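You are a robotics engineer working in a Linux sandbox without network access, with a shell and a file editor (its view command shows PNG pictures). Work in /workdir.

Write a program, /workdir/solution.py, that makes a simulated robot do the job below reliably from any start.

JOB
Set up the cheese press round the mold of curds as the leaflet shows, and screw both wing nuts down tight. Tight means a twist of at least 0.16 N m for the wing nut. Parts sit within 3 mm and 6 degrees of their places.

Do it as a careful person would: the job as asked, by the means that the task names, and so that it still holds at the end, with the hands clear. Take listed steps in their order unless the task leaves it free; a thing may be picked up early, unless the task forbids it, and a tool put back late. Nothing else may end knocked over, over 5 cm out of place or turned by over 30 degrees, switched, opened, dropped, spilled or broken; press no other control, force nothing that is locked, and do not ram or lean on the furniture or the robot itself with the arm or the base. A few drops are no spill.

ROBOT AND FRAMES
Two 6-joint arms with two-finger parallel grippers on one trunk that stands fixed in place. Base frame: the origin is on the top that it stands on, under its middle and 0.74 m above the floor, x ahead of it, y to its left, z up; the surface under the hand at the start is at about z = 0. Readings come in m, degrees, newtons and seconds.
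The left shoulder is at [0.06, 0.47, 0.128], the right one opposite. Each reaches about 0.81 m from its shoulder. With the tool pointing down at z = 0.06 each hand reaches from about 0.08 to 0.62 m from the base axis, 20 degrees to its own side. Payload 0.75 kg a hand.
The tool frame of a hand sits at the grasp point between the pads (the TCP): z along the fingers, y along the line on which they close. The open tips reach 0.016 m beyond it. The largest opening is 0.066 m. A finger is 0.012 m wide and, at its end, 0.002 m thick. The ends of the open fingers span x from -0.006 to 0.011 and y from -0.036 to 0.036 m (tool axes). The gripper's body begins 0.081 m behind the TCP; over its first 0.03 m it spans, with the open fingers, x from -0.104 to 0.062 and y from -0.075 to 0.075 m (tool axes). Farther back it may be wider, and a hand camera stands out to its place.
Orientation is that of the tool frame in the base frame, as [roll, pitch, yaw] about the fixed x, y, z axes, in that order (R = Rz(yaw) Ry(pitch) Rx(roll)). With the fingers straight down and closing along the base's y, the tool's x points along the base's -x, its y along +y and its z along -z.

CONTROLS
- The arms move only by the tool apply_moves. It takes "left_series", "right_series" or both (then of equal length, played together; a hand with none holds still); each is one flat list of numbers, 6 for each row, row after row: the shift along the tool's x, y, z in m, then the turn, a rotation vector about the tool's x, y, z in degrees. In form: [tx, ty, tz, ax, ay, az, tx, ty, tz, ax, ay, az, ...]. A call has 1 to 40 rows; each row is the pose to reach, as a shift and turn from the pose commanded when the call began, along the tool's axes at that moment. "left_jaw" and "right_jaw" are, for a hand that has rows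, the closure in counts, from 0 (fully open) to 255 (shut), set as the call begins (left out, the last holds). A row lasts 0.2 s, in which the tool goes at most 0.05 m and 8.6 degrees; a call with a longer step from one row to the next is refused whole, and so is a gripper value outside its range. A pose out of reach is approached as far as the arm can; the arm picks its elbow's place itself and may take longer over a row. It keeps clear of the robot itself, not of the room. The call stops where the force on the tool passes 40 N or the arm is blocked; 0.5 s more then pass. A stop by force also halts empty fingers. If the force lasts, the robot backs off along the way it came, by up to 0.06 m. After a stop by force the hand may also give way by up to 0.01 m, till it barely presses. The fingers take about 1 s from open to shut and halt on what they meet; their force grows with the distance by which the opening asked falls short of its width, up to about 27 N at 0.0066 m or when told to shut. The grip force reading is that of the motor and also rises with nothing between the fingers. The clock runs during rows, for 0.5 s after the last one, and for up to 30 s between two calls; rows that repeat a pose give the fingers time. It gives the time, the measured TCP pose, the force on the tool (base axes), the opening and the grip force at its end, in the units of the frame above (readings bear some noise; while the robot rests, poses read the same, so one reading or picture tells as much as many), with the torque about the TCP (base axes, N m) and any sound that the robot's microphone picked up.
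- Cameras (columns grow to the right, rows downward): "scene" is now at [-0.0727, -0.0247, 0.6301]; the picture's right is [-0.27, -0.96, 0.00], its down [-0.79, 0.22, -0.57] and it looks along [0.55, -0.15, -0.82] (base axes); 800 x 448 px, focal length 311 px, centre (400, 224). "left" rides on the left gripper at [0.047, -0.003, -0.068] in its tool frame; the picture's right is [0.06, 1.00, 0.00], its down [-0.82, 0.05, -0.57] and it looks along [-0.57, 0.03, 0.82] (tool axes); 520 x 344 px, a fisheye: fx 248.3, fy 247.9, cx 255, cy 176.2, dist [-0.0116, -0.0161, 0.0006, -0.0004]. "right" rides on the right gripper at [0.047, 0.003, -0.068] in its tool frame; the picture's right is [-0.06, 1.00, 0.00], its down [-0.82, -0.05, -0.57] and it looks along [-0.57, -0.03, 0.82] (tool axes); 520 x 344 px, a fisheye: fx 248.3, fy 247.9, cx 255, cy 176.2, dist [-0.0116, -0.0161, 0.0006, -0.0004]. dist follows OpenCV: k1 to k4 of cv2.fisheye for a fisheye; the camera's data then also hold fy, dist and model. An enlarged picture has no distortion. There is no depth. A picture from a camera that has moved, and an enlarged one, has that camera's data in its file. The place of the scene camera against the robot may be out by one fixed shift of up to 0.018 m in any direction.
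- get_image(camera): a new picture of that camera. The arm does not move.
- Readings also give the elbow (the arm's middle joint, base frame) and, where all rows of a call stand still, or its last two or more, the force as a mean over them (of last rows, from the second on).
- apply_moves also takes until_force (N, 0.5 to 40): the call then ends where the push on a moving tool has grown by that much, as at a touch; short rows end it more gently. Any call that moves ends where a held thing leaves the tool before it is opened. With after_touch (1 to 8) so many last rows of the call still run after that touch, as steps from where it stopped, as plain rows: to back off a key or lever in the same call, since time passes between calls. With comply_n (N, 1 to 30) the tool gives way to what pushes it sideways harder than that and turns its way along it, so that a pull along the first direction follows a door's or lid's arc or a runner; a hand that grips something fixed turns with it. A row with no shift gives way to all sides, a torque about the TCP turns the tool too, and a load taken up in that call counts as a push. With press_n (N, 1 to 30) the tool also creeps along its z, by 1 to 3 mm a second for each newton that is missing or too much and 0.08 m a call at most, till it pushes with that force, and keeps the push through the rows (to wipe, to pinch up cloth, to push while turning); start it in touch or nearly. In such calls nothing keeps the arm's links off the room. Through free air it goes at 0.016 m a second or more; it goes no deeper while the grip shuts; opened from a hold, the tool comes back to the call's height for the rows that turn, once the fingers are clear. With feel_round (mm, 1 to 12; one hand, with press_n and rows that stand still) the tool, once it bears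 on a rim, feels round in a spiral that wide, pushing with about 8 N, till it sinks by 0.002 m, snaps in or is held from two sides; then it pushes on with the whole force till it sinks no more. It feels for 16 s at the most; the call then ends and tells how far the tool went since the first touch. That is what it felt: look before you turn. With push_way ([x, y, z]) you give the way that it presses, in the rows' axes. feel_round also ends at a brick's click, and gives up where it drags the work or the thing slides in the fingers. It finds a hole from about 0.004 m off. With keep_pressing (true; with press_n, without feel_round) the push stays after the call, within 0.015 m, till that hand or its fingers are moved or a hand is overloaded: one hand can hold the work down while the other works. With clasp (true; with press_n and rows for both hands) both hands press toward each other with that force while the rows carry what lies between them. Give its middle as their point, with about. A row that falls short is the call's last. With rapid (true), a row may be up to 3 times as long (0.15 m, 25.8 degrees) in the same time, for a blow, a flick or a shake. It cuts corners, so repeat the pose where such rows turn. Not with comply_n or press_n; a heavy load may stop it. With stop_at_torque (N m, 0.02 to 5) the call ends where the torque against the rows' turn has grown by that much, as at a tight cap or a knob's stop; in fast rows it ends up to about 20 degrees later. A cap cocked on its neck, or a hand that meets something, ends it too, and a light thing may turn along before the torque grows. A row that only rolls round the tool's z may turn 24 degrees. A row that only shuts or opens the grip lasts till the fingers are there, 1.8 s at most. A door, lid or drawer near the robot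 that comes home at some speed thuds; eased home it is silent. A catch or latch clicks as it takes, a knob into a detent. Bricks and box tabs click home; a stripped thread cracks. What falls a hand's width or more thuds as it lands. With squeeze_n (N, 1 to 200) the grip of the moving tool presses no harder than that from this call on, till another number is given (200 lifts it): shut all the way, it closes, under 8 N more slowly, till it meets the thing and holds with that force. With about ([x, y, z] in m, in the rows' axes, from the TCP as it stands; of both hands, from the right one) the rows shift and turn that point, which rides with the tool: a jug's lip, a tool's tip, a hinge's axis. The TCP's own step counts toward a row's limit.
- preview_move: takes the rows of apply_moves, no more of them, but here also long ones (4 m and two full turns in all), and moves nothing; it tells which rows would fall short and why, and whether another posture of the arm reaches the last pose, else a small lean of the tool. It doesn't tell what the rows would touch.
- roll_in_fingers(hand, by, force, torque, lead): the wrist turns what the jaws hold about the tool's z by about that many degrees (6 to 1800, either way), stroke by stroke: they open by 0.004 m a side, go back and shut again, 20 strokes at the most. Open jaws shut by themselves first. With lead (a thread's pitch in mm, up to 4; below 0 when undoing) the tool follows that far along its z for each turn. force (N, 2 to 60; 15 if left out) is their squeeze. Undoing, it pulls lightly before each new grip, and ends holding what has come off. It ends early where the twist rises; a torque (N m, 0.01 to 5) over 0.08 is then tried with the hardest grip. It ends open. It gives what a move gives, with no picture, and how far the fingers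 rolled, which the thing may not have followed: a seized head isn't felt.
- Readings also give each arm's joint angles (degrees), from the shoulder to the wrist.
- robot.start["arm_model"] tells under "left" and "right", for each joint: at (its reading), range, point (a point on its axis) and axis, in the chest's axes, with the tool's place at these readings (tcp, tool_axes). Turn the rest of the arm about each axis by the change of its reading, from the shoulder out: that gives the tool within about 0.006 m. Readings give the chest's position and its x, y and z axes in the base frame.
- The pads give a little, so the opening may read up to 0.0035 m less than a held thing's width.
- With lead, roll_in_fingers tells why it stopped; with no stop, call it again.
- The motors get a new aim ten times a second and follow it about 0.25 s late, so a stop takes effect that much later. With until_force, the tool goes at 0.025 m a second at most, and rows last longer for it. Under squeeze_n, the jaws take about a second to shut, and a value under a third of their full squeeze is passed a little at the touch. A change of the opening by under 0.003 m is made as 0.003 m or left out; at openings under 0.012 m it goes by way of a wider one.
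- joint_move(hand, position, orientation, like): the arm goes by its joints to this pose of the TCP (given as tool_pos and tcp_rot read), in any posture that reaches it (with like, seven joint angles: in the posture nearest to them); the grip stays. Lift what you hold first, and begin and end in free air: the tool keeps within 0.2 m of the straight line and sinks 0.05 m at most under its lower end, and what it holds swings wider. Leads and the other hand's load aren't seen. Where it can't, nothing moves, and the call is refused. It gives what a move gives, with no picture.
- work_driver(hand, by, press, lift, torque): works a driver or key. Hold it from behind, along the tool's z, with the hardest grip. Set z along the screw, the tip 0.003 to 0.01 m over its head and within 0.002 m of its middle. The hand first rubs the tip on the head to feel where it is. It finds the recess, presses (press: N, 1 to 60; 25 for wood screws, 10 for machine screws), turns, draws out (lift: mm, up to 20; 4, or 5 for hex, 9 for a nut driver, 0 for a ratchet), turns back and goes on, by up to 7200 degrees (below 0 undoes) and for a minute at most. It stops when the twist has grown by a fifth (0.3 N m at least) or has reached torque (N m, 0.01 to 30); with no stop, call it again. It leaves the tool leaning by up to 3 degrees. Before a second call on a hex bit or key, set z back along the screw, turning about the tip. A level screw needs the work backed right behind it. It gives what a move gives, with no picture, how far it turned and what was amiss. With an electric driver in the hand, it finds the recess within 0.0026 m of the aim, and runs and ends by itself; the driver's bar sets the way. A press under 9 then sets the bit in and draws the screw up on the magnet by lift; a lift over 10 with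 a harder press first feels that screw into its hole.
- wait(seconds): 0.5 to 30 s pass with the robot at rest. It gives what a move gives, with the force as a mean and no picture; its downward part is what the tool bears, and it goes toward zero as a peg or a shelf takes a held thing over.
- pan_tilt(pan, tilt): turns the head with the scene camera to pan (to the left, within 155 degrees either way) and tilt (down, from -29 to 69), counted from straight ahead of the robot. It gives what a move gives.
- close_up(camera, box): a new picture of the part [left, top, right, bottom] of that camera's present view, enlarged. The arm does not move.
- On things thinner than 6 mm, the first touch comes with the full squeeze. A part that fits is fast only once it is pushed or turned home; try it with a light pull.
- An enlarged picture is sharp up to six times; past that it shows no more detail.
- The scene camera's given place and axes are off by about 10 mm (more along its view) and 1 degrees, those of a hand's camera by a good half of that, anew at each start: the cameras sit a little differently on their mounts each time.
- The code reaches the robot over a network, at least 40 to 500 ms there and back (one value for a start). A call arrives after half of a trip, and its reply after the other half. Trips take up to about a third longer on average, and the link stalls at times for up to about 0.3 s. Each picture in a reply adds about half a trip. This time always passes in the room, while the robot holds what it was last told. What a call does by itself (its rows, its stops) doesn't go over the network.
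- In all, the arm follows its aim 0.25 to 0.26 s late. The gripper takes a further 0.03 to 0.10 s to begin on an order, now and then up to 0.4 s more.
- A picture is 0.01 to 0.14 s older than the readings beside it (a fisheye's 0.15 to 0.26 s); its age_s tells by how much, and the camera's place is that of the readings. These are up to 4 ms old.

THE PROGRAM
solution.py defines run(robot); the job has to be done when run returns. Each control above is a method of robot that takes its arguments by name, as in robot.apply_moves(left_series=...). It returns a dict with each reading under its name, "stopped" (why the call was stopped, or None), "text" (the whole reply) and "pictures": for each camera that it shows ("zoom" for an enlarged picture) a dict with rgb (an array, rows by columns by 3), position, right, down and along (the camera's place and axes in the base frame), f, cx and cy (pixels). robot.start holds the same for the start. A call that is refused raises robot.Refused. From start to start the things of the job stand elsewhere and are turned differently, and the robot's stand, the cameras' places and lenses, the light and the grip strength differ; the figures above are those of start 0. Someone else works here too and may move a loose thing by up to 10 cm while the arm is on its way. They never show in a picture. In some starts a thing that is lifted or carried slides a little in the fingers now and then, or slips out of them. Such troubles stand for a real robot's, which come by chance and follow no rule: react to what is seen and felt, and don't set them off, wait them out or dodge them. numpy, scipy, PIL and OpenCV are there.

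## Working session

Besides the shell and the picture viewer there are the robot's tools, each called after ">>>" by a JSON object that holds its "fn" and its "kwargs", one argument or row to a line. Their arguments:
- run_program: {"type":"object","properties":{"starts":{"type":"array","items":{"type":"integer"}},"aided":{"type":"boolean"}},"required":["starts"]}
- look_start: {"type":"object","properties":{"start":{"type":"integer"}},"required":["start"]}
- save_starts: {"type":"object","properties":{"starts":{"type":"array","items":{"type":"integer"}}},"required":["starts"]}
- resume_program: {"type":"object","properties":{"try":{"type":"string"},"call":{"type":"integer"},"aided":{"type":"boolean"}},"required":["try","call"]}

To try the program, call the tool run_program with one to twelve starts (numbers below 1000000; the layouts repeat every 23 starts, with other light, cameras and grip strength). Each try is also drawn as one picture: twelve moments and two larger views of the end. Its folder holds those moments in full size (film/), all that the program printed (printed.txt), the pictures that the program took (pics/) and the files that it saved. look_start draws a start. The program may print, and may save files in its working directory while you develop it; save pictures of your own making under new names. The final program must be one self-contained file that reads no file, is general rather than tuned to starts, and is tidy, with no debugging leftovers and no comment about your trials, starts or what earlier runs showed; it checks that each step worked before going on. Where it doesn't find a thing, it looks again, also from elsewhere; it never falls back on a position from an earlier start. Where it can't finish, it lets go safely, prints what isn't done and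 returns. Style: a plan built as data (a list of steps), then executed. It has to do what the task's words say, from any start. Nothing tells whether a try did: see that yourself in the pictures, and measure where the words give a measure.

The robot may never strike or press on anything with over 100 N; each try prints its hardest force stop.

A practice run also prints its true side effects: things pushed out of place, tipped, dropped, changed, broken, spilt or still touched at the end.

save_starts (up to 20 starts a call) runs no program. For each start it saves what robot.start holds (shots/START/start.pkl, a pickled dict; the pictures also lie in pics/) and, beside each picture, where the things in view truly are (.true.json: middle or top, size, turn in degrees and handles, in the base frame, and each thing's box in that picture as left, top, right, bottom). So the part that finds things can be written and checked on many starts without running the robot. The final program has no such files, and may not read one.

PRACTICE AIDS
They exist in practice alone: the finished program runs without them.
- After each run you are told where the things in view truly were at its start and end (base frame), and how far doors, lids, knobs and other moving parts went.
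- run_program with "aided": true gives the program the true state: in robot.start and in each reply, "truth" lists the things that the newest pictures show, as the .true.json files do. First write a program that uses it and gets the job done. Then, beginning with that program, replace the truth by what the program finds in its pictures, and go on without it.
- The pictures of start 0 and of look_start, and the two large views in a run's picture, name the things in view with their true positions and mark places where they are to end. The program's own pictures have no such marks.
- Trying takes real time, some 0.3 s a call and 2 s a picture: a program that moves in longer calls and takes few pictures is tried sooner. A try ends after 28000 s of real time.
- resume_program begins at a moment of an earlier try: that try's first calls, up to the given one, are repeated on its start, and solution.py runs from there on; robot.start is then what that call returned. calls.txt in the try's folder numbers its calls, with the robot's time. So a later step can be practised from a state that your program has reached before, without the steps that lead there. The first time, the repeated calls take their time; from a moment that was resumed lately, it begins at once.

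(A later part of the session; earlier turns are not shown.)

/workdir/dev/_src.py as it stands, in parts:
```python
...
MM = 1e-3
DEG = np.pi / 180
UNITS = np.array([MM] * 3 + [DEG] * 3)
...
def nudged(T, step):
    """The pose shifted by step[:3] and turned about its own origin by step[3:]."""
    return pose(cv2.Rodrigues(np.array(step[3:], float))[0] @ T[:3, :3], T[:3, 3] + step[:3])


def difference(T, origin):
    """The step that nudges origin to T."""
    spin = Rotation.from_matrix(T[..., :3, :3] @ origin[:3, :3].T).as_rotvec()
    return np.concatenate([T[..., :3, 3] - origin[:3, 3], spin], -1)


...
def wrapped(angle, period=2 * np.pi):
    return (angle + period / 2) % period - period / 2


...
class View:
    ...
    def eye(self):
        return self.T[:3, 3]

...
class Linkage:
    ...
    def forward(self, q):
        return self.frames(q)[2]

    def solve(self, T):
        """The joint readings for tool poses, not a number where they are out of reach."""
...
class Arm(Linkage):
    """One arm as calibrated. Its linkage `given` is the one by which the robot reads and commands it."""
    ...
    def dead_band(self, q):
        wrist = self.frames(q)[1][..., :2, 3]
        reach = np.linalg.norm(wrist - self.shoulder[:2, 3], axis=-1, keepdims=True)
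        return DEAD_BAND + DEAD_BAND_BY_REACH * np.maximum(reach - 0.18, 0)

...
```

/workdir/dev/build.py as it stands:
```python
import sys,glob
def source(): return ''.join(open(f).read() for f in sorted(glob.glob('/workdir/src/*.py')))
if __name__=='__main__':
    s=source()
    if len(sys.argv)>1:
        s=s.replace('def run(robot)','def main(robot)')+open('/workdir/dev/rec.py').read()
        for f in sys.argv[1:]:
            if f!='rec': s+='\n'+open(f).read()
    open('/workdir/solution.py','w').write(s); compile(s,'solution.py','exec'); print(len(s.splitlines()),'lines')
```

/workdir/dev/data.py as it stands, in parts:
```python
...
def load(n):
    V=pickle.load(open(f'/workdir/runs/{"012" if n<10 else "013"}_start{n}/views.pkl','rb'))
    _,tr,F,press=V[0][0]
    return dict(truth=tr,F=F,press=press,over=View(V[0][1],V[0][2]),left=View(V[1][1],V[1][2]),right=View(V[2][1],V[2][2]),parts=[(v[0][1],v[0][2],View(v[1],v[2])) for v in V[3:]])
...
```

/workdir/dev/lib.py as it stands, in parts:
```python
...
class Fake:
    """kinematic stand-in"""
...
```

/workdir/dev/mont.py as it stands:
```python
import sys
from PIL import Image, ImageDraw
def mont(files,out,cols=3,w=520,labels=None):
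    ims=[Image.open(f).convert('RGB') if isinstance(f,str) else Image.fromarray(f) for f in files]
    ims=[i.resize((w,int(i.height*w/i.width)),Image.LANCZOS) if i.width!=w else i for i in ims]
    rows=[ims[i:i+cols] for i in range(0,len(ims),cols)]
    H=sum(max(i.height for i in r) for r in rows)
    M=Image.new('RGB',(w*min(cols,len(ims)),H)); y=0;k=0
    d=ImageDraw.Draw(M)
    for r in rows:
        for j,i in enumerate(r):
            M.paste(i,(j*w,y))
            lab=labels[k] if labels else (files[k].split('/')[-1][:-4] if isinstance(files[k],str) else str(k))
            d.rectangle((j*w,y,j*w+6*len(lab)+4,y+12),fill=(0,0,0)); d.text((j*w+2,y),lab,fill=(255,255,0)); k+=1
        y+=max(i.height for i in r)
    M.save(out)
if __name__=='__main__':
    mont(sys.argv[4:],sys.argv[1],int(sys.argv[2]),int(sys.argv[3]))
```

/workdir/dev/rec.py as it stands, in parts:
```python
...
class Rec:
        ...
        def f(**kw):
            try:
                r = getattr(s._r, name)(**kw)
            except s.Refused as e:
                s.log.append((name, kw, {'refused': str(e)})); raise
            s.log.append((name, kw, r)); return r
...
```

View /workdir/pics/m.png

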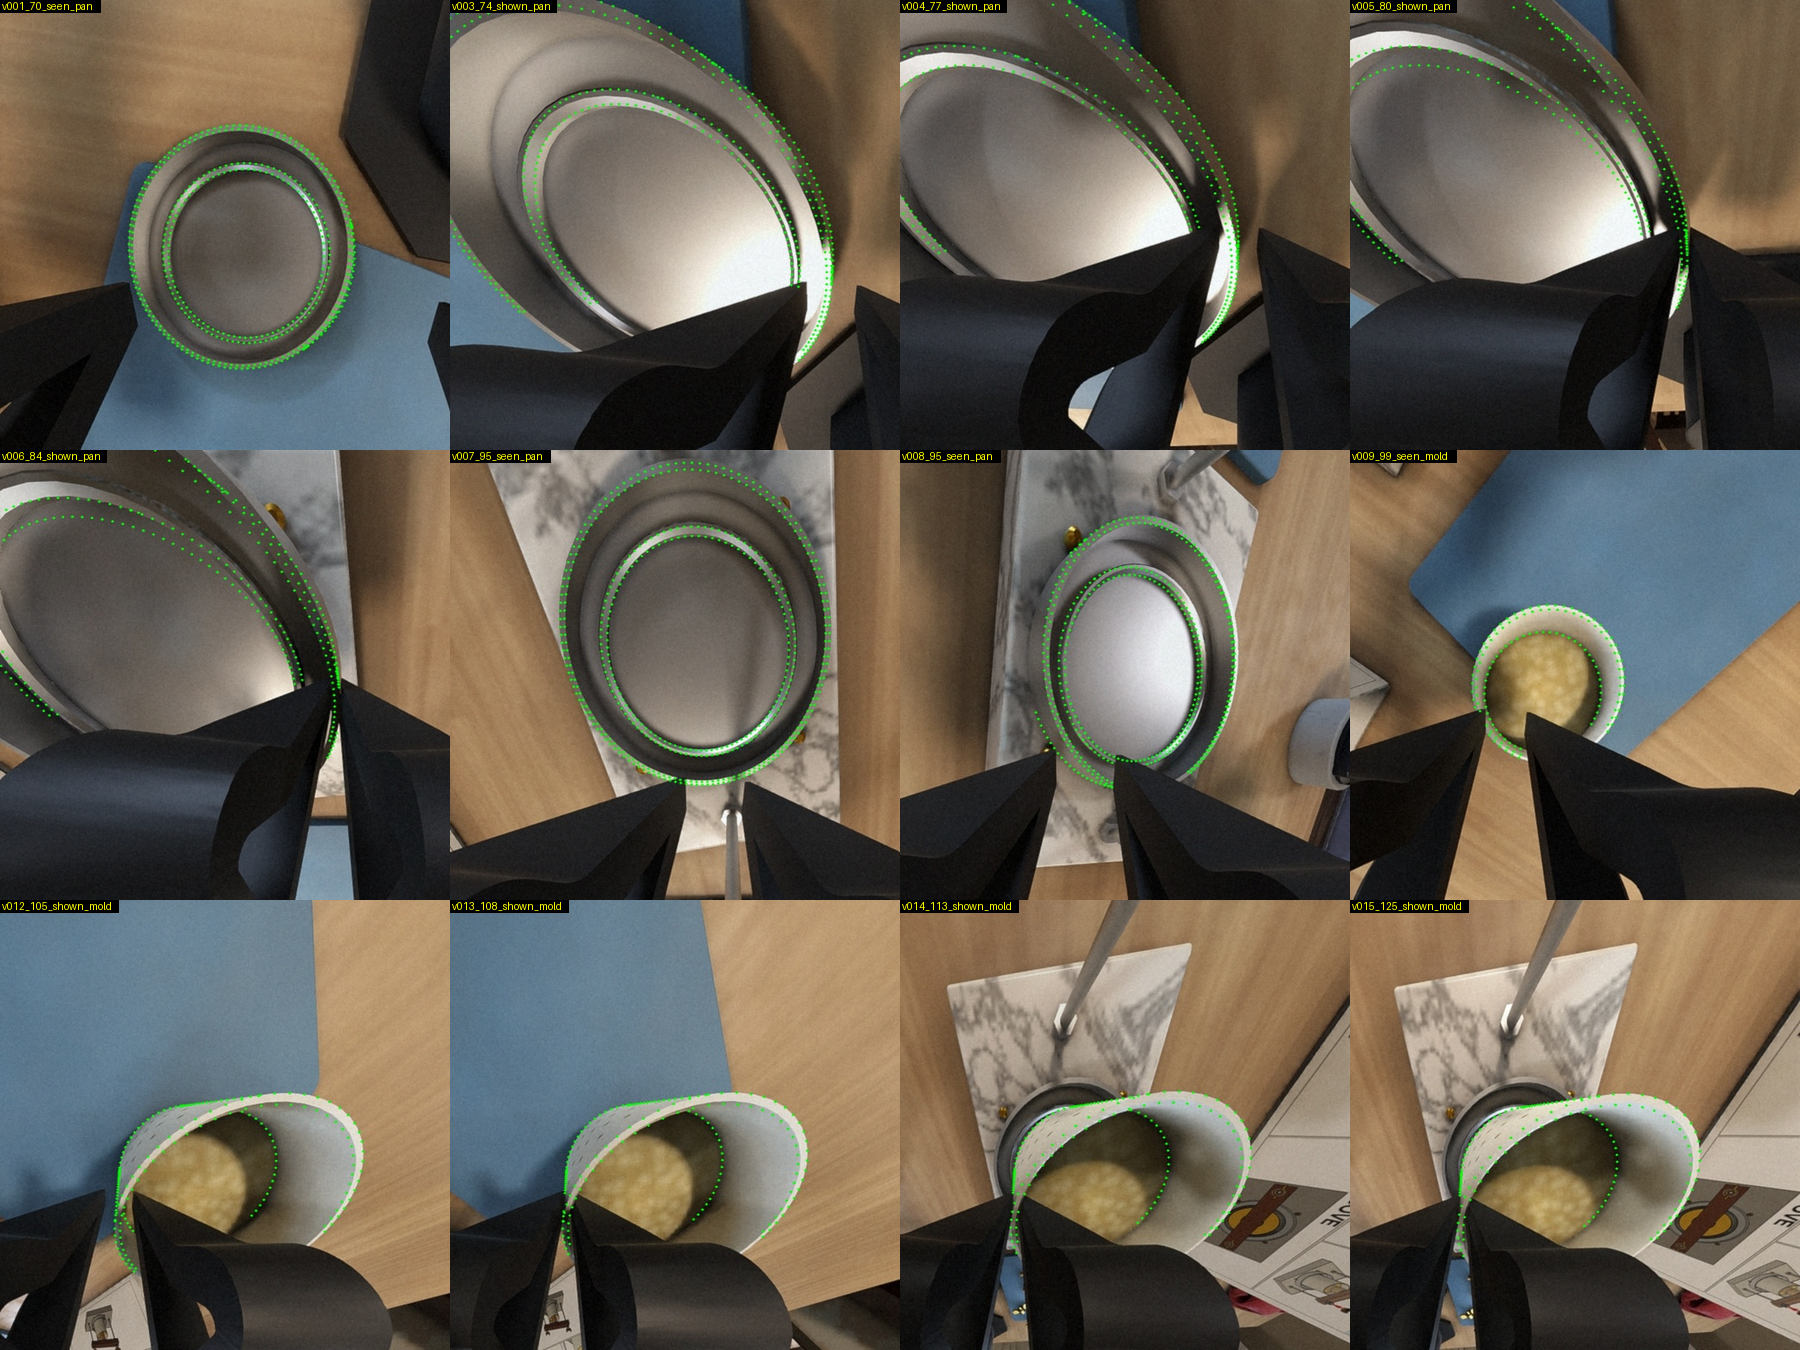

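```bash
cd /workdir/dev; cat > servo.py <<'E'
from lib import *
def series(run,side):
    L=pickle.load(open(f'/workdir/runs/{run}/log.pkl','rb')); f=Fake(0); f.start=L[0][2]; a=Arm(f,side)
    cmd=a.given.forward(a.q); out=[]
    for i,(n,k,r) in enumerate(L):
        if n=='apply_moves' and side+'_series' in k and 'refused' not in r:
            q0=a.q; a.readings=r; rows=np.array(k[side+'_series']).reshape(-1,6)*([1]*3+[DEG]*3)
            lead=out[-1]['lead'] if out else 0
            T0=a.given.forward(q0); aim=a.given.solve(T0@nudged(np.eye(4),rows[-1]))
            cmd=cmd@nudged(np.eye(4),rows[-1])
            out.append(dict(i=i,q0=q0,q=a.q,da=aim-q0,rows=len(rows),lead=a.given.solve(cmd)-a.q,F=r[side+'_ft_force'],M=r[side+'_ft_torque'],gap=a.gap,band=a.dead_band(a.q),T=a.given.forward(a.q)))
    return out
if __name__=='__main__':
    for o in series(sys.argv[1],sys.argv[2]):
        if int(sys.argv[3])<=o['i']<=int(sys.argv[4]):
            print(o['i'],o['rows'],'da',o['da'][:5]/DEG,'dq',(o['q']-o['q0'])[:5]/DEG,'lead',o['lead'][:5]/DEG,np.round(o['F']).astype(int))
    print(o['band']/DEG)
E
python3 servo.py 015_start4 left 100 145
```

```text
100 1 da [ 0.  0.  0.  0. -0.] dq [ 0.   -0.04  0.05  0.   -0.01] lead [-0.64 -1.3  -0.32  1.   -0.13] [6 0 2]
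101 7 da [-28.23   1.76  10.4   21.26 -19.44] dq [-28.18   0.55  10.61  21.49 -19.86] lead [-0.74  0.48 -0.39  1.52  0.53] [0 0 2]
103 5 da [-0.05  2.85  4.01 -0.95 -6.61] dq [-0.13  2.52  4.15 -0.4  -6.48] lead [-0.52  0.74 -0.46  1.04  0.37] [0 0 1]
104 2 da [ 0.2   0.35 -0.96 -0.11 -0.14] dq [-0.02  0.51 -0.39  0.06 -0.04] lead [-0.3   0.58 -1.04  0.89  0.27] [-5  2  0]
106 1 da [0. 0. 0. 0. 0.] dq [ 0.01  0.01 -0.07 -0.06 -0.02] lead [-0.3   0.57 -0.96  0.94  0.29] [-5  1  0]
107 8 da [-0.01 -3.65 -4.59  0.01  7.43] dq [ 0.02 -1.51 -4.35 -0.2   7.04] lead [-0.44 -1.53 -1.19  1.12  0.63] [ 2 -1 -8]
109 9 da [-27.8   12.08 -33.54   0.64  20.39] dq [-28.56  10.42 -33.08   1.89  20.65] lead [-0.09  1.03 -2.01  0.68  0.57] [-5  6 -7]
110 6 da [-17.27   7.85  -0.89  -1.37  -7.45] dq [-17.41   8.8   -2.06  -0.6   -6.73] lead [ 0.28  0.09 -0.64 -0.02 -0.14] [-3  6 -5]
111 2 da [ 0.43 -2.36  2.13 -0.47 -0.39] dq [ 0.42 -0.33  1.4  -0.36 -0.5 ] lead [ 0.3  -1.97  0.15 -0.13 -0.06] [  4 -11  -4]
112 2 da [-0.38 -0.74 -0.02 -0.11  0.44] dq [-0.03 -1.04  0.35 -0.06  0.02] lead [-0.06 -1.67 -0.22 -0.18  0.35] [  5 -10  -2]
114 3 da [-0.26  2.21  0.32  0.62 -1.14] dq [-0.24  0.51 -0.01  0.25 -0.66] lead [-0.09  0.    0.15  0.21 -0.15] [-1  4 -4]
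115 2 da [-0.03  0.37  0.39 -0.44 -0.16] dq [-0.17  0.04  0.68 -0.02 -0.36] lead [ 0.05  0.33 -0.14 -0.21  0.06] [ 1 -2 -1]
116 2 da [ 0.2   0.33 -1.1  -0.05  0.57] dq [ 0.02  0.41 -0.37 -0.32  0.39] lead [ 0.23  0.25 -0.86  0.06  0.24] [-4  7 -6]
117 2 da [ 0.11 -1.39  0.88  0.72 -0.54] dq [ 0.06  0.06  0.42  0.62 -0.62] lead [ 0.28 -1.21 -0.38  0.15  0.31] [  4 -10  -2]
118 2 da [ 0.06 -0.14 -1.14 -0.78  0.8 ] dq [ 0.05 -0.03 -0.69 -0.48  0.9 ] lead [ 0.28 -1.32 -0.83 -0.15  0.21] [-2  1 -8]
119 2 da [ 0.   -0.11  1.16  0.58 -0.82] dq [ 0.23 -0.03  0.36  0.03 -0.46] lead [ 0.05 -1.41 -0.03  0.39 -0.16] [ 4 -8 -4]
120 5 da [-0.01  1.5   1.59  0.   -1.78] dq [ 0.   -0.03  1.95  0.12 -2.11] lead [ 0.05  0.13 -0.41  0.28  0.18] [ 0 -3 -2]
121 5 da [-0.01  0.26  1.48  0.   -1.74] dq [-0.12  0.04  1.46  0.12 -1.69] lead [ 0.17  0.35 -0.38  0.16  0.13] [ 0 -2 -2]
122 5 da [-0.    0.32  1.4   0.   -1.71] dq [-0.03  0.11  0.59  0.01 -1.07] lead [ 0.2   0.55  0.43  0.15 -0.52] [ 0  0 11]
123 5 da [-0.23 -1.62 -6.72 -0.34  7.25] dq [-0.03 -0.08 -5.32 -0.11  6.53] lead [-0.01 -1.08 -0.81 -0.07  0.13] [ 0  2 -7]
124 2 da [-0.06 -0.26 -0.56 -0.03  0.35] dq [ 0.02  0.02 -1.08 -0.02  0.84] lead [-0.1  -1.35 -0.3  -0.07 -0.36] [ 0  1 -7]
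126 3 da [ 0.06 -0.52  3.81 -0.2  -3.64] dq [-0.02 -0.05  3.21 -0.3  -3.81] lead [-0.02 -1.8   0.27  0.02 -0.19] [  4 -10  -3]
127 2 da [ 0.19 -0.48 -0.98  0.54  0.88] dq [ 0.03 -0.35 -0.01  0.34  0.51] lead [ 0.15 -1.94 -0.69  0.21  0.18] [ 2 -4 -8]
128 2 da [ 0.04 -0.14 -0.16 -0.68  0.  ] dq [ 0.06 -0.38  0.02 -0.56  0.  ] lead [ 0.13 -1.69 -0.88  0.09  0.18] [ 3 -6 -6]
129 2 da [-0.01  1.55 -0.18  0.76 -0.  ] dq [-0.02  0.05 -0.19  0.79 -0.1 ] lead [ 0.14 -0.18 -0.9   0.06  0.3 ] [ 2 -2 -4]
130 2 da [ 0.    0.2   0.   -0.91  0.1 ] dq [ 0.03 -0.04 -0.08 -0.86  0.29] lead [ 0.12  0.07 -0.82  0.02  0.11] [-3  7 -6]
131 2 da [-0.02  0.25  0.79  0.83 -0.55] dq [-0.01  0.13 -0.11  0.72 -0.23] lead [ 0.1   0.18  0.08  0.13 -0.21] [ 2 -1 -2]
132 5 da [-0.01  0.19  1.61  0.   -1.83] dq [ 0.02  0.1   1.93 -0.02 -2.25] lead [ 0.08  0.27 -0.26  0.15  0.22] [ 1  0 -1]
133 5 da [-0.01  0.26  1.49  0.   -1.75] dq [-0.04  0.2   1.37  0.05 -1.49] lead [ 0.12  0.33 -0.13  0.1  -0.04] [ 1 -1 -2]
134 5 da [-0.01  0.32  1.4   0.   -1.71] dq [-0.18  0.17  0.64  0.06 -0.95] lead [ 0.29  0.47  0.62  0.05 -0.8 ] [-1  0 12]
135 5 da [ 0.15 -1.84 -6.35 -0.75  7.07] dq [ 0.19 -0.16 -3.69 -0.69  5.07] lead [ 0.25 -1.36 -1.8  -0.02  1.11] [ 0 -3 -8]
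136 3 da [-0.06 -0.42 -1.82  0.72  1.62] dq [ 0.03 -0.12 -2.28  0.42  2.14] lead [ 0.16 -1.61 -1.41  0.27  0.61] [ 1 -2 -9]
138 3 da [ 0.23 -0.51  3.75 -0.8  -3.55] dq [ 0.31 -0.55  2.82 -0.53 -3.12] lead [ 0.09 -1.62 -0.4  -0.02  0.14] [  4 -11  -4]
139 2 da [-0.4   0.02  0.16  0.6  -0.09] dq [-0.24 -0.02  0.11  0.5  -0.04] lead [-0.07 -1.58 -0.35  0.1   0.1 ] [ 4 -7 -5]
140 2 da [ 0.04  0.04  0.05 -0.77 -0.04] dq [-0.02 -0.05  0.02 -0.67  0.08] lead [-0.01 -1.49 -0.32 -0.01 -0.03] [ 2 -5 -6]
141 2 da [ 0.06  1.25  0.02  0.77 -0.12] dq [ 0.01 -0.08  0.3   0.53 -0.31] lead [ 0.04 -0.15 -0.61  0.23  0.17] [ 1 -1 -3]
142 5 da [-0.01  0.21  1.57  0.   -1.78] dq [-0.02  0.09  0.73  0.01 -1.18] lead [ 0.06 -0.03  0.23  0.22 -0.43] [ 1 -2 -2]
143 3 da [-0.02 -0.   -3.77 -0.63  3.78] dq [ 0.03 -0.06 -2.63 -0.4   3.18] lead [-0.   -0.01 -0.85 -0.01  0.15] [-3  6 -7]
145 2 da [-0.35  0.44  1.95  0.72 -1.88] dq [-0.17  0.09  1.23  0.24 -1.71] lead [-0.18  0.33 -0.14  0.47 -0.02] [ 1  0 -1]
[0.1  0.65 0.4  0.22 0.18 0.1 ]
```

```bash
cd /workdir/dev; cat > servo2.py <<'E'
from lib import *
def analyse(run,side,show=None):
    L=pickle.load(open(f'/workdir/runs/{run}/log.pkl','rb')); f=Fake(0); f.start=L[0][2]; a=Arm(f,side)
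    T0=a.given.forward(a.q); acc=np.eye(4); A=[];Q=[];TAU=[];I=[];DA=[];NR=[]
    for i,(n,k,r) in enumerate(L):
        if n=='apply_moves' and side+'_series' in k and 'refused' not in r:
            a.readings=r; rows=np.array(k[side+'_series']).reshape(-1,6)*UNITS/([MM]*3+[1]*3)
            acc=acc@nudged(np.eye(4),rows[-1]); q=a.q
            J=np.array([difference(a.given.forward(q+1e-5*e),a.given.forward(q))/1e-5 for e in np.eye(6)])
            A.append(acc);Q.append(q);TAU.append(-J@np.r_[r[side+'_ft_force'],r[side+'_ft_torque']]);I.append(i);DA.append(np.abs(rows[-1]/UNITS).max());NR.append(len(rows))
    A,Q,TAU=map(np.array,(A,Q,TAU))
    def res(x): return (wrapped(a.given.solve(nudged(T0,x[:6]*UNITS)@A)-Q)/DEG-TAU*x[6:12]-x[12:])
    r=least_squares(lambda x:np.nan_to_num(res(x)).ravel(),np.zeros(18),loss='soft_l1',f_scale=.3); N=res(r.x)
    print(r.x[:6],'deg/Nm',r.x[6:12],r.x[12:]); print('sd',N.std(0)); 
    for lag in(1,2,4,8): print(lag,np.array([np.corrcoef(N[lag:,j],N[:-lag,j])[0,1] for j in range(6)]))
    if show:
        for i,n,t,d,nr in zip(I,N,TAU,DA,NR):
            if show[0]<=i<=show[1]: print(i,nr,round(d),n,t)
    return I,N,TAU,Q
if __name__=='__main__':
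    analyse(sys.argv[1],sys.argv[2],(105,146))
E
python3 servo2.py 015_start4 left
```

```text
[ 3.19  2.66 11.01 -1.21 -0.53  0.48] deg/Nm [ 0.07  0.36  0.25  0.37 -0.02  3.56] [ 0.49 -0.67 -0.54 -0.02  0.13 -0.01]
sd [0.25 0.81 0.47 0.25 0.36 0.34]
1 [ 0.47  0.28  0.24  0.16 -0.01  0.3 ]
2 [ 0.14  0.08 -0.08 -0.3  -0.1   0.12]
4 [ 0.05 -0.06 -0.17  0.25 -0.03 -0.02]
8 [ 0.05 -0.17  0.05  0.22  0.08 -0.12]
106 1 0 [-0.12  0.52 -0.1  -0.08  0.02  0.18] [ 0.28 -0.05 -1.55  0.04 -1.   -0.03]
107 8 48 [-0.14 -0.5  -0.27  0.07  0.39  0.01] [ 0.26 -3.13 -1.69  0.21  0.39 -0.04]
109 9 183 [ 0.04  1.64 -0.77  0.22  0.34  0.12] [ 0.04 -2.65 -3.61  0.29 -1.7   0.  ]
110 6 129 [ 0.2   0.65  0.31 -0.09 -0.28  0.23] [ 0.37 -2.44 -3.06  0.3  -1.61 -0.02]
111 2 10 [ 0.21 -1.52  0.04 -0.23 -0.14  0.29] [ 0.52 -2.18  1.25  0.34  2.12 -0.02]
112 2 7 [-0.09 -1.4  -0.39 -0.14  0.28  0.12] [-0.4  -1.67  1.53  0.    2.14  0.02]
114 3 21 [-0.14  0.33  0.85  0.19 -0.28  0.22] [-0.14 -1.8  -2.01  0.17 -0.84  0.  ]
115 2 5 [-0.    0.34  0.1  -0.2  -0.04  0.29] [-0.09 -0.92 -0.19  0.1   0.16 -0.02]
116 2 3 [ 0.12  1.04  0.25 -0.04  0.1   0.17] [ 0.7  -3.1  -3.68  0.38 -1.64 -0.01]
117 2 8 [ 0.21 -0.99 -0.52  0.07  0.23  0.02] [ 0.15 -1.53  1.37  0.33  1.84  0.01]
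118 2 7 [ 0.19 -0.26  0.05 -0.25  0.08 -0.07] [ 0.55 -3.86 -2.71  0.35 -0.38  0.01]
119 2 5 [ 0.01 -0.95  0.03  0.36 -0.24 -0.32] [-0.2  -2.17  0.58  0.2   1.53  0.03]
120 5 22 [-0.04  0.34 -0.14  0.12  0.08 -0.2 ] [ 0.65 -1.47 -0.31  0.53  0.32 -0.01]
121 5 10 [ 0.1   0.41 -0.13  0.08  0.02 -0.15] [ 0.29 -1.06 -0.22  0.32  0.21  0.01]
122 5 10 [ 0.14 -1.58 -0.12  0.12 -0.64 -0.35] [ 0.11  5.06  2.91  0.18 -0.4   0.04]
123 5 49 [-0.06 -0.14 -0.   -0.04  0.01 -0.13] [-0.25 -3.51 -2.43  0.05 -0.31  0.  ]
124 2 5 [-0.15 -0.5   0.49 -0.08 -0.48  0.01] [-0.05 -3.3  -2.31  0.14 -0.32  0.01]
126 3 15 [-0.08 -1.4   0.19 -0.01 -0.26 -0.07] [-0.06 -2.03  1.16  0.22  1.92 -0.01]
127 2 9 [ 0.09 -0.9  -0.15  0.18  0.08 -0.16] [-0.01 -3.82 -1.28  0.21  0.86 -0.02]
128 2 2 [ 0.09 -0.82 -0.51  0.12  0.08 -0.09] [-0.24 -3.36 -0.59  0.05  1.08  0.03]
129 2 13 [ 0.11  0.23 -0.54  0.05  0.19  0.11] [-0.35 -2.03 -0.67  0.15  0.32  0.04]
130 2 3 [ 0.07  0.82  0.26  0.03 -0.04 -0.05] [-0.08 -3.   -3.5   0.08 -1.51  0.02]
131 2 6 [ 0.09  0.29  0.37  0.18 -0.31 -0.02] [-0.67 -1.21 -0.39 -0.02  0.14 -0.02]
132 5 10 [ 0.05  0.26  0.07  0.17  0.11 -0.13] [-0.37 -0.86 -0.53  0.06 -0.15  0.  ]
133 5 10 [ 0.08  0.55  0.25  0.1  -0.15 -0.19] [-0.27 -1.51 -0.75  0.13 -0.05  0.02]
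134 5 10 [ 0.2  -1.78  0.07 -0.06 -0.92  0.  ] [ 0.49  5.39  2.95  0.4  -0.51  0.1 ]
135 5 49 [ 0.17 -0.29 -1.16 -0.08  1.    0.28] [ 0.29 -3.9  -1.72  0.25  0.53  0.02]
136 3 13 [ 0.11 -0.32 -0.66  0.24  0.5  -0.03] [-0.09 -4.5  -2.14  0.19  0.47 -0.01]
138 3 15 [ 0.03 -1.17 -0.51 -0.04  0.07 -0.13] [ 0.06 -2.18  1.3   0.15  2.14  0.01]
139 2 1 [-0.11 -0.94 -0.15  0.11  0.   -0.06] [-0.22 -2.7   0.1   0.09  1.37 -0.02]
140 2 2 [-0.06 -0.78  0.03  0.02 -0.13 -0.2 ] [-0.2  -2.91 -0.54  0.03  1.03  0.03]
141 2 11 [ 0.01  0.15 -0.19  0.23  0.06 -0.02] [-0.3  -1.75 -0.86  0.13  0.13 -0.04]
142 5 10 [ 0.01  0.13  0.54  0.21 -0.54 -0.12] [-0.17 -1.36 -0.41  0.14  0.19 -0.  ]
143 3 20 [-0.08  0.82  0.25 -0.06  0.   -0.33] [ 0.35 -3.21 -3.57  0.26 -1.48  0.01]
145 2 14 [-0.22  0.25  0.15  0.47 -0.13 -0.51] [-0.25 -0.66 -0.41  0.14 -0.14  0.01]
146 2 2 [-0.06  1.11  0.11  0.08  0.21  0.23] [ 0.19 -3.05 -3.74  0.3  -1.68  0.  ]
```

```bash
cd /workdir/dev; cat > servo3.py <<'E'
from servo import *
import os
S=[]
for run in sys.argv[1:]:
    for side in('left','right'):
        try: s=series(run,side)
        except Exception as e: continue
        if len(s)>15:
            f=Fake(0); a=Arm(f,side)
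            for o in s:
                o['J']=np.array([(a.given.forward(o['q']+1e-5*e)[:3,3]-o['T'][:3,3])/1e-5 for e in np.eye(6)])
                o['size']=np.linalg.norm(a.given.forward(o['q0'])[:3,3]-o['T'][:3,3])
            S.append((run,side,s))
def errs(s,g,k,gbig=1.0):
    lead=np.zeros(6); E=[]
    for o in s:
        b=o['band']*k; da=wrapped(o['da']); dq=o['q']-o['q0']
        c=lead+da; pred=c-np.clip(c,-b,b)
        if np.abs(da).max()<1e-5: continue
        e=dq-pred
        if o['size']<0.03 and np.abs(da).max()<10*DEG and abs(o['F'][2])<9: E.append(np.r_[e@o['J']/MM,e/DEG])
        lead=c-dq
        obs=np.where(np.abs(dq)>0.15*DEG,np.sign(dq)*b,np.clip(lead,-b,b))
        gg=g+(1-g)*min(1,max(o['size']/gbig,np.abs(da).max()/(200*DEG*gbig)))
        lead=lead+gg*(obs-lead)
    return np.array(E)
for run,side,s in S:
    E=errs(s,1,1); 
    if len(E)<8: continue
    print(run,side,len(E))
    for g in(1,.7,.5,.3): print('  g',g,np.sqrt((errs(s,g,1,.3)**2).mean(0)))
    ks=np.arange(.4,2.6,.1); R=np.array([np.sqrt((errs(s,.6,k,.3)**2).mean(0))[3:] for k in ks]); print('  best k',ks[R.argmin(0)],R.min(0))
    print('  ',np.sqrt((errs(s,.6,ks[R.argmin(0)],.3)**2).mean(0)))
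E
python3 servo3.py 015_start4 003_start0 004_start0 004_start4 005_start4 006_start0 007_start0 008_start0 008_start4 009_start2 009_start3 2>&1 | tail -70
```

```text
015_start4 left 52
  g 1 [21.39 51.54 10.73  0.13  0.23  0.47  0.21  0.43  0.24]
  g 0.7 [21.77 51.62 13.47  0.14  0.25  0.4   0.18  0.36  0.22]
  g 0.5 [22.86 54.01 16.72  0.15  0.27  0.36  0.17  0.32  0.22]
  g 0.3 [24.6  58.28 20.62  0.16  0.28  0.34  0.17  0.29  0.23]
  best k [1.6 1.5 1.2 0.6 1.3 1.6] [0.13 0.16 0.36 0.15 0.34 0.21]
   [15.08 36.02 12.51  0.13  0.16  0.36  0.15  0.34  0.21]
003_start0 right 30
  g 1 [0.46 0.52 1.02 0.1  0.19 0.33 0.1  0.25 0.14]
  g 0.7 [0.43 0.48 0.69 0.1  0.18 0.3  0.11 0.22 0.17]
  g 0.5 [0.44 0.45 0.52 0.1  0.18 0.28 0.12 0.2  0.19]
  g 0.3 [0.47 0.44 0.51 0.11 0.18 0.28 0.14 0.19 0.24]
  best k [2.  0.9 0.8 1.9 0.6 2.5] [0.09 0.18 0.29 0.09 0.2  0.14]
   [0.47 0.39 0.47 0.09 0.18 0.29 0.09 0.2  0.14]
005_start4 right 180
  g 1 [ 35.46  59.15 100.45   0.15   0.17   0.19   0.17   0.2    0.2 ]
  g 0.7 [32.31 54.   92.26  0.14  0.16  0.18  0.16  0.18  0.19]
  g 0.5 [31.89 53.75 91.01  0.13  0.15  0.17  0.15  0.17  0.19]
  g 0.3 [32.58 55.75 92.9   0.14  0.15  0.17  0.14  0.17  0.19]
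  best k [1.4 1.2 1.2 0.9 1.2 1.1] [0.13 0.14 0.17 0.15 0.18 0.19]
   [32.   52.81 91.53  0.13  0.14  0.17  0.15  0.18  0.19]
006_start0 right 40
  g 1 [0.63 0.65 1.41 0.1  0.21 0.22 0.19 0.21 0.2 ]
  g 0.7 [0.54 0.58 1.33 0.09 0.2  0.19 0.17 0.19 0.19]
  g 0.5 [0.51 0.56 1.31 0.08 0.2  0.18 0.16 0.18 0.18]
  g 0.3 [0.49 0.57 1.34 0.08 0.21 0.17 0.15 0.17 0.18]
  best k [1.2 1.3 0.9 0.8 0.8 1. ] [0.08 0.13 0.17 0.16 0.18 0.19]
   [0.49 0.48 0.68 0.08 0.13 0.17 0.16 0.18 0.19]
```

```bash
cd /workdir/dev; sed -i "s/-o\['T'\]\[:3,3\])\/1e-5/-a.given.forward(o['q'])[:3,3])\/1e-5/" servo3.py; python3 servo3.py 015_start4 005_start4 2>&1 | tail -70; python3 servo.py 005_start4 right 60 100 | cut -c1-140
```

```text
015_start4 left 52
  g 1 [0.91 0.65 3.36 0.13 0.23 0.47 0.21 0.43 0.24]
  g 0.7 [0.89 0.6  3.14 0.14 0.25 0.4  0.18 0.36 0.22]
  g 0.5 [0.93 0.58 3.05 0.15 0.27 0.36 0.17 0.32 0.22]
  g 0.3 [0.99 0.61 2.99 0.16 0.28 0.34 0.17 0.29 0.23]
  best k [1.6 1.5 1.2 0.6 1.3 1.6] [0.13 0.16 0.36 0.15 0.34 0.21]
   [0.75 0.63 1.64 0.13 0.16 0.36 0.15 0.34 0.21]
005_start4 right 180
  g 1 [0.65 0.76 0.97 0.15 0.17 0.19 0.17 0.2  0.2 ]
  g 0.7 [0.61 0.69 0.83 0.14 0.16 0.18 0.16 0.18 0.19]
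  g 0.5 [0.61 0.66 0.8  0.13 0.15 0.17 0.15 0.17 0.19]
  g 0.3 [0.65 0.64 0.86 0.14 0.15 0.17 0.14 0.17 0.19]
  best k [1.4 1.2 1.2 0.9 1.2 1.1] [0.13 0.14 0.17 0.15 0.18 0.19]
   [0.64 0.65 0.73 0.13 0.14 0.17 0.15 0.18 0.19]
60 4 da [ 1.98  2.01 -2.05  2.02  2.03] dq [ 1.67  0.64 -1.05  1.57  1.47] lead [ 0.07  0.15 -0.55  0.64  0.13] [-3 -5 -3]
61 4 da [-2.01 -2.    2.   -1.98 -2.01] dq [-1.67 -0.39  0.95 -1.44 -1.56] lead [-0.27 -1.48  0.56  0.11 -0.34] [4 6 3]
62 4 da [ 1.48  1.51 -1.55  1.52  1.53] dq [ 1.16 -0.04 -0.51  1.05  1.18] lead [ 0.08  0.07 -0.48  0.54  0.01] [-3 -6 -3]
63 4 da [-1.   -1.    1.   -0.99 -1.  ] dq [-0.69  0.01  0.03 -0.61 -0.42] lead [-0.23 -0.95  0.53  0.17 -0.59] [3 4 2]
64 4 da [ 0.99  1.01 -1.03  1.01  1.01] dq [ 0.59  0.13 -0.28  0.65  0.62] lead [ 0.18 -0.07 -0.22  0.5  -0.2 ] [-3 -4 -3]
65 4 da [-1.   -1.    1.   -0.99 -1.01] dq [-0.66  0.06 -0.01 -0.65 -0.52] lead [-0.15 -1.14  0.82  0.17 -0.69] [3 4 3]
67 5 da [-11.97 -32.57  32.89   0.2   -0.41] dq [-12.06 -33.11  33.48   0.22  -1.42] lead [-0.44 -0.53  0.15  0.36  0.39] [2 2 1]
68 5 da [ -1.2   -6.14  38.39   0.   -31.18] dq [ -1.07  -6.83  38.15   0.03 -30.67] lead [-0.22 -0.18  0.5   0.39  0.11] [0 1 1]
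69 1 da [-0.14  0.69  0.24 -0.02 -0.51] dq [-0.11  0.42  0.73  0.02 -1.05] lead [-0.23  0.09  0.01  0.34  0.64] [-1  1  2]
70 1 da [ 0.15  0.15 -0.15  0.15  0.15] dq [-0.05  0.31  0.04  0.02  0.25] lead [-0.03 -0.07 -0.18  0.47  0.54] [-1 -2  0]
71 1 da [ 0.15  0.15 -0.15  0.15  0.15] dq [-0.    0.11 -0.01  0.29  0.15] lead [ 0.12 -0.03 -0.32  0.33  0.53] [-1 -2 -1]
72 1 da [ 0.15  0.15 -0.15  0.15  0.15] dq [ 0.14  0.01 -0.03  0.    0.02] lead [ 0.14  0.1  -0.44  0.48  0.66] [ 0 -1 -1]
73 1 da [ 0.15  0.15 -0.15  0.15  0.15] dq [ 0.3   0.03 -0.06  0.31  0.38] lead [-0.01  0.22 -0.52  0.32  0.43] [-1 -2 -2]
74 1 da [ 0.15  0.15 -0.15  0.15  0.15] dq [ 0.12  0.28 -0.25  0.2   0.35] lead [ 0.02  0.1  -0.42  0.27  0.23] [-3 -2 -3]
75 1 da [ 0.15  0.15 -0.15  0.15  0.15] dq [ 0.11  0.08 -0.1   0.02  0.12] lead [ 0.06  0.17 -0.47  0.39  0.26] [-1 -2 -2]
76 1 da [ 0.15  0.15 -0.15  0.15  0.15] dq [ 0.07 -0.03 -0.   -0.    0.03] lead [ 0.15  0.35 -0.62  0.54  0.38] [-1 -1 -2]
77 1 da [ 0.16  0.15 -0.15  0.15  0.15] dq [ 0.07  0.21 -0.42  0.33  0.56] lead [ 0.23  0.29 -0.35  0.37 -0.03] [-2 -2 -3]
78 1 da [-0.15 -0.15  0.15 -0.15 -0.15] dq [ 0.1  -0.03 -0.   -0.11  0.05] lead [-0.02  0.17 -0.2   0.32 -0.23] [-2 -2 -2]
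79 1 da [-0.15 -0.15  0.15 -0.15 -0.15] dq [-0.01 -0.01 -0.04 -0.1  -0.33] lead [-0.16  0.03 -0.    0.27 -0.04] [0 1 1]
80 1 da [-0.15 -0.15  0.15 -0.15 -0.15] dq [-0.33 -0.03  0.02 -0.01  0.01] lead [ 0.01 -0.08  0.12  0.13 -0.21] [-1  0  0]
81 1 da [-0.15 -0.15  0.15 -0.15 -0.15] dq [-0.09 -0.04  0.06 -0.14 -0.6 ] lead [-0.05 -0.19  0.21  0.12  0.25] [2 3 1]
82 1 da [-0.15 -0.15  0.15 -0.15 -0.15] dq [-0.07  0.06 -0.02  0.02  0.06] lead [-0.13 -0.4   0.38 -0.05  0.04] [2 2 2]
83 1 da [-0.15 -0.15  0.15 -0.15 -0.15] dq [-0.28  0.01  0.01 -0.01 -0.02] lead [-0.   -0.57  0.51 -0.2  -0.09] [2 2 0]
84 1 da [-0.15 -0.15  0.15 -0.15 -0.15] dq [-0.16 -0.31  0.41 -0.19 -0.48] lead [ 0.   -0.41  0.25 -0.15  0.24] [3 3 1]
85 1 da [-0.15 -0.15  0.15 -0.15 -0.15] dq [-0.3   0.04  0.01 -0.   -0.05] lead [ 0.16 -0.6   0.39 -0.3   0.14] [3 4 2]
86 1 da [-0.15 -0.15  0.15 -0.15 -0.15] dq [-0.06 -0.34  0.06 -0.62  0.07] lead [ 0.06 -0.41  0.48  0.18 -0.08] [ 3  2 -2]
87 1 da [-0.15 -0.15  0.15 -0.15 -0.15] dq [-0.25  0.02  0.23  0.04 -0.05] lead [ 0.16 -0.58  0.4  -0.01 -0.18] [3 3 1]
88 1 da [-0.15 -0.15  0.15 -0.15 -0.15] dq [ 0.08 -0.2   0.16 -0.31 -0.32] lead [-0.07 -0.54  0.39  0.14 -0.  ] [3 2 0]
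89 1 da [-0.15 -0.15  0.15 -0.15 -0.15] dq [-0.33 -0.03  0.21 -0.   -0.19] lead [ 0.1  -0.66  0.32 -0.    0.04] [2 3 1]
90 1 da [-0.15 -0.15  0.15 -0.15 -0.15] dq [-0.08 -0.35  0.14 -0.07 -0.18] lead [ 0.04 -0.46  0.34 -0.08  0.07] [ 2  3 -1]
91 1 da [-0.15 -0.15  0.15 -0.15 -0.15] dq [-0.12 -0.03  0.04  0.   -0.01] lead [ 0.   -0.58  0.44 -0.23 -0.07] [2 2 0]
92 1 da [-0.15 -0.15  0.15 -0.15 -0.15] dq [-0.67 -0.38  0.17 -0.16 -0.08] lead [ 0.52 -0.36  0.42 -0.21 -0.14] [3 3 0]
93 1 da [-0.15 -0.15  0.15 -0.15 -0.15] dq [ 0.11 -0.19  0.14 -0.6  -0.07] lead [ 0.25 -0.32  0.43  0.24 -0.22] [3 2 0]
94 1 da [ 0.15  0.15 -0.15  0.15  0.15] dq [ 0.18 -0.01  0.01 -0.    0.01] lead [ 0.22 -0.15  0.27  0.39 -0.08] [2 2 0]
95 1 da [ 0.15  0.15 -0.15  0.15  0.15] dq [ 0.16 -0.08  0.09  0.22 -0.05] lead [0.22 0.08 0.03 0.31 0.11] [ 0 -1  0]
96 1 da [ 0.15  0.15 -0.15  0.15  0.15] dq [-0.11 -0.01  0.01  0.12 -0.01] lead [ 0.48  0.24 -0.13  0.35  0.28] [0 0 0]
97 1 da [ 0.15  0.15 -0.15  0.15  0.15] dq [ 0.59  0.03 -0.04  0.16  0.3 ] lead [ 0.04  0.36 -0.23  0.34  0.12] [-1 -1  0]
98 1 da [ 0.15  0.15 -0.15  0.15  0.15] dq [-0.02  0.09 -0.04  0.02  0.05] lead [ 0.21  0.42 -0.34  0.47  0.22] [ 0 -1  1]
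99 1 da [ 0.16  0.15 -0.15  0.15  0.15] dq [-0.06  0.31 -0.02  0.3   0.07] lead [ 0.42  0.26 -0.47  0.31  0.31] [-3 -2 -2]
100 1 da [ 0.16  0.15 -0.15  0.15  0.15] dq [ 0.33  0.39 -0.29  0.19  0.28] lead [ 0.24  0.03 -0.33  0.27  0.18] [-2 -2 -3]
[0.1  0.5  0.4  0.22 0.18 0.1 ]
```

```bash
cd /workdir/dev; cat > servo4.py <<'E'
from servo3 import S,errs
from lib import *
def kal(s,r=.15,q0=.04,q1=.03,s0=.01,s1=.1,thr=.15,P1=.35,show=False):
    lead=np.zeros(6); x=np.tile([0.,1.],(6,1)); P=np.tile(np.diag([DEG**2,P1**2]),(6,1,1)); E=[]; gap=.066
    for o in s:
        b=o['band']; da=wrapped(o['da']); dq=o['q']-o['q0']
        if abs(o['gap']-gap)>.004: P[:,0,0]+=(np.array([0,.5,.5,.1,.3,0])*DEG)**2
        gap=o['gap']
        if np.abs(da).max()<1e-5: continue
        c=lead+da-x[:,0]; e=dq-(c-np.clip(c,-b*x[:,1],b*x[:,1]))
        if o['size']<0.03 and np.abs(da).max()<10*DEG and abs(o['F'][2])<9: E.append(np.r_[e@o['J']/MM,e/DEG])
        lead=lead+da-dq; size=np.linalg.norm(da)
        P=P+np.diag([q0*DEG+q1*size,s0+s1*size])**2
        off=lead-x[:,0]; moved=np.abs(dq)>thr*DEG
        d=np.where(moved,np.sign(dq),np.sign(off)); use=(moved|(np.abs(off)>b*x[:,1]))&(abs(o['F'][2])<9)
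        H=np.stack([np.ones(6),d*b],-1)*use[:,None]; PH=np.einsum('nij,nj->ni',P,H)
        K=PH/((PH*H).sum(1)+(r*DEG)**2)[:,None]
        x=x+K*(lead-(H*x).sum(1))[:,None]; P=P-K[:,:,None]*PH[:,None]; x[:,1]=np.clip(x[:,1],.3,2.5)
        lead=lead-x[:,0]; x[:,0]=0
        if show: print(o['i'],x[:,1],lead/DEG)
    return np.array(E)
print('----')
for run,side,s in S:
    if len(errs(s,1,1))<8: continue
    print(run,side,np.sqrt((errs(s,1,1)**2).mean(0)))
    for k in (dict(),dict(r=.25),dict(q0=.08),dict(q0=.02),dict(q1=.01),dict(q1=.06),dict(s1=.03),dict(s1=.3),dict(s0=.03),dict(thr=.1),dict(thr=.25)):
        print('  ',np.sqrt((kal(s,**k)**2).mean(0)),k)
E
python3 servo4.py 015_start4 005_start4 006_start0 003_start0 | sed -n '/----/,$p'
```

```text
----
015_start4 left [0.91 0.65 3.36 0.13 0.23 0.47 0.21 0.43 0.24]
   [0.84 0.62 1.45 0.13 0.14 0.33 0.15 0.3  0.22] {}
   [0.86 0.62 1.43 0.14 0.14 0.32 0.14 0.29 0.22] {'r': 0.25}
   [0.84 0.61 1.46 0.13 0.15 0.34 0.15 0.3  0.22] {'q0': 0.08}
   [0.85 0.63 1.44 0.13 0.14 0.33 0.14 0.3  0.22] {'q0': 0.02}
   [0.95 0.66 1.48 0.14 0.15 0.32 0.15 0.28 0.21] {'q1': 0.01}
   [0.83 0.61 1.55 0.13 0.16 0.34 0.14 0.31 0.23] {'q1': 0.06}
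   [0.85 0.61 1.66 0.13 0.17 0.33 0.14 0.29 0.22] {'s1': 0.03}
   [0.95 0.66 1.42 0.14 0.13 0.34 0.15 0.3  0.22] {'s1': 0.3}
   [0.85 0.63 1.41 0.13 0.14 0.33 0.15 0.3  0.22] {'s0': 0.03}
   [0.87 0.68 1.55 0.14 0.14 0.36 0.14 0.31 0.22] {'thr': 0.1}
   [0.82 0.65 1.55 0.13 0.15 0.33 0.15 0.3  0.22] {'thr': 0.25}
005_start4 right [0.65 0.76 0.97 0.15 0.17 0.19 0.17 0.2  0.2 ]
   [0.65 0.64 0.74 0.13 0.15 0.17 0.15 0.18 0.19] {}
   [0.66 0.61 0.74 0.13 0.14 0.17 0.14 0.18 0.19] {'r': 0.25}
   [0.63 0.67 0.75 0.13 0.15 0.18 0.15 0.18 0.19] {'q0': 0.08}
   [0.66 0.62 0.75 0.13 0.15 0.17 0.14 0.18 0.19] {'q0': 0.02}
   [0.65 0.61 0.72 0.13 0.14 0.17 0.14 0.17 0.19] {'q1': 0.01}
   [0.65 0.67 0.79 0.13 0.15 0.18 0.15 0.19 0.19] {'q1': 0.06}
   [0.65 0.64 0.74 0.13 0.15 0.17 0.15 0.18 0.19] {'s1': 0.03}
   [0.66 0.64 0.73 0.13 0.15 0.17 0.15 0.18 0.19] {'s1': 0.3}
   [0.66 0.63 0.74 0.13 0.14 0.17 0.15 0.18 0.19] {'s0': 0.03}
   [0.66 0.69 0.84 0.14 0.16 0.19 0.15 0.19 0.19] {'thr': 0.1}
   [0.69 0.64 0.78 0.14 0.15 0.17 0.15 0.18 0.19] {'thr': 0.25}
006_start0 right [0.63 0.65 1.41 0.1  0.21 0.22 0.19 0.21 0.2 ]
   [0.49 0.49 0.85 0.09 0.16 0.18 0.16 0.18 0.19] {}
   [0.47 0.5  0.88 0.08 0.16 0.18 0.16 0.17 0.19] {'r': 0.25}
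   [0.51 0.51 0.83 0.09 0.16 0.18 0.17 0.18 0.19] {'q0': 0.08}
   [0.49 0.49 0.87 0.09 0.16 0.18 0.16 0.18 0.19] {'q0': 0.02}
   [0.49 0.52 1.07 0.08 0.18 0.18 0.16 0.17 0.19] {'q1': 0.01}
   [0.51 0.51 0.81 0.09 0.16 0.19 0.17 0.18 0.19] {'q1': 0.06}
   [0.49 0.5  0.84 0.09 0.16 0.18 0.16 0.18 0.19] {'s1': 0.03}
   [0.52 0.5  0.95 0.09 0.17 0.19 0.17 0.18 0.2 ] {'s1': 0.3}
   [0.49 0.49 0.86 0.09 0.16 0.18 0.16 0.18 0.19] {'s0': 0.03}
   [0.48 0.5  1.58 0.09 0.22 0.18 0.16 0.18 0.19] {'thr': 0.1}
   [0.51 0.49 0.91 0.09 0.16 0.18 0.16 0.18 0.19] {'thr': 0.25}
003_start0 right [0.46 0.52 1.02 0.1  0.19 0.33 0.1  0.25 0.14]
   [0.46 0.43 0.49 0.1  0.18 0.3  0.11 0.21 0.16] {}
   [0.44 0.43 0.48 0.1  0.18 0.29 0.11 0.21 0.17] {'r': 0.25}
   [0.45 0.43 0.54 0.09 0.19 0.3  0.11 0.21 0.16] {'q0': 0.08}
   [0.44 0.42 0.48 0.1  0.18 0.3  0.12 0.21 0.17] {'q0': 0.02}
   [0.45 0.43 0.46 0.1  0.18 0.29 0.12 0.21 0.17] {'q1': 0.01}
   [0.46 0.43 0.53 0.1  0.18 0.3  0.1  0.21 0.16] {'q1': 0.06}
   [0.45 0.42 0.5  0.1  0.18 0.3  0.11 0.21 0.16] {'s1': 0.03}
   [0.46 0.42 0.48 0.1  0.18 0.3  0.11 0.21 0.16] {'s1': 0.3}
   [0.45 0.42 0.49 0.1  0.18 0.3  0.11 0.21 0.16] {'s0': 0.03}
   [0.44 0.58 0.53 0.1  0.19 0.3  0.12 0.21 0.16] {'thr': 0.1}
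   [0.44 0.45 0.49 0.1  0.19 0.3  0.1  0.21 0.17] {'thr': 0.25}
```

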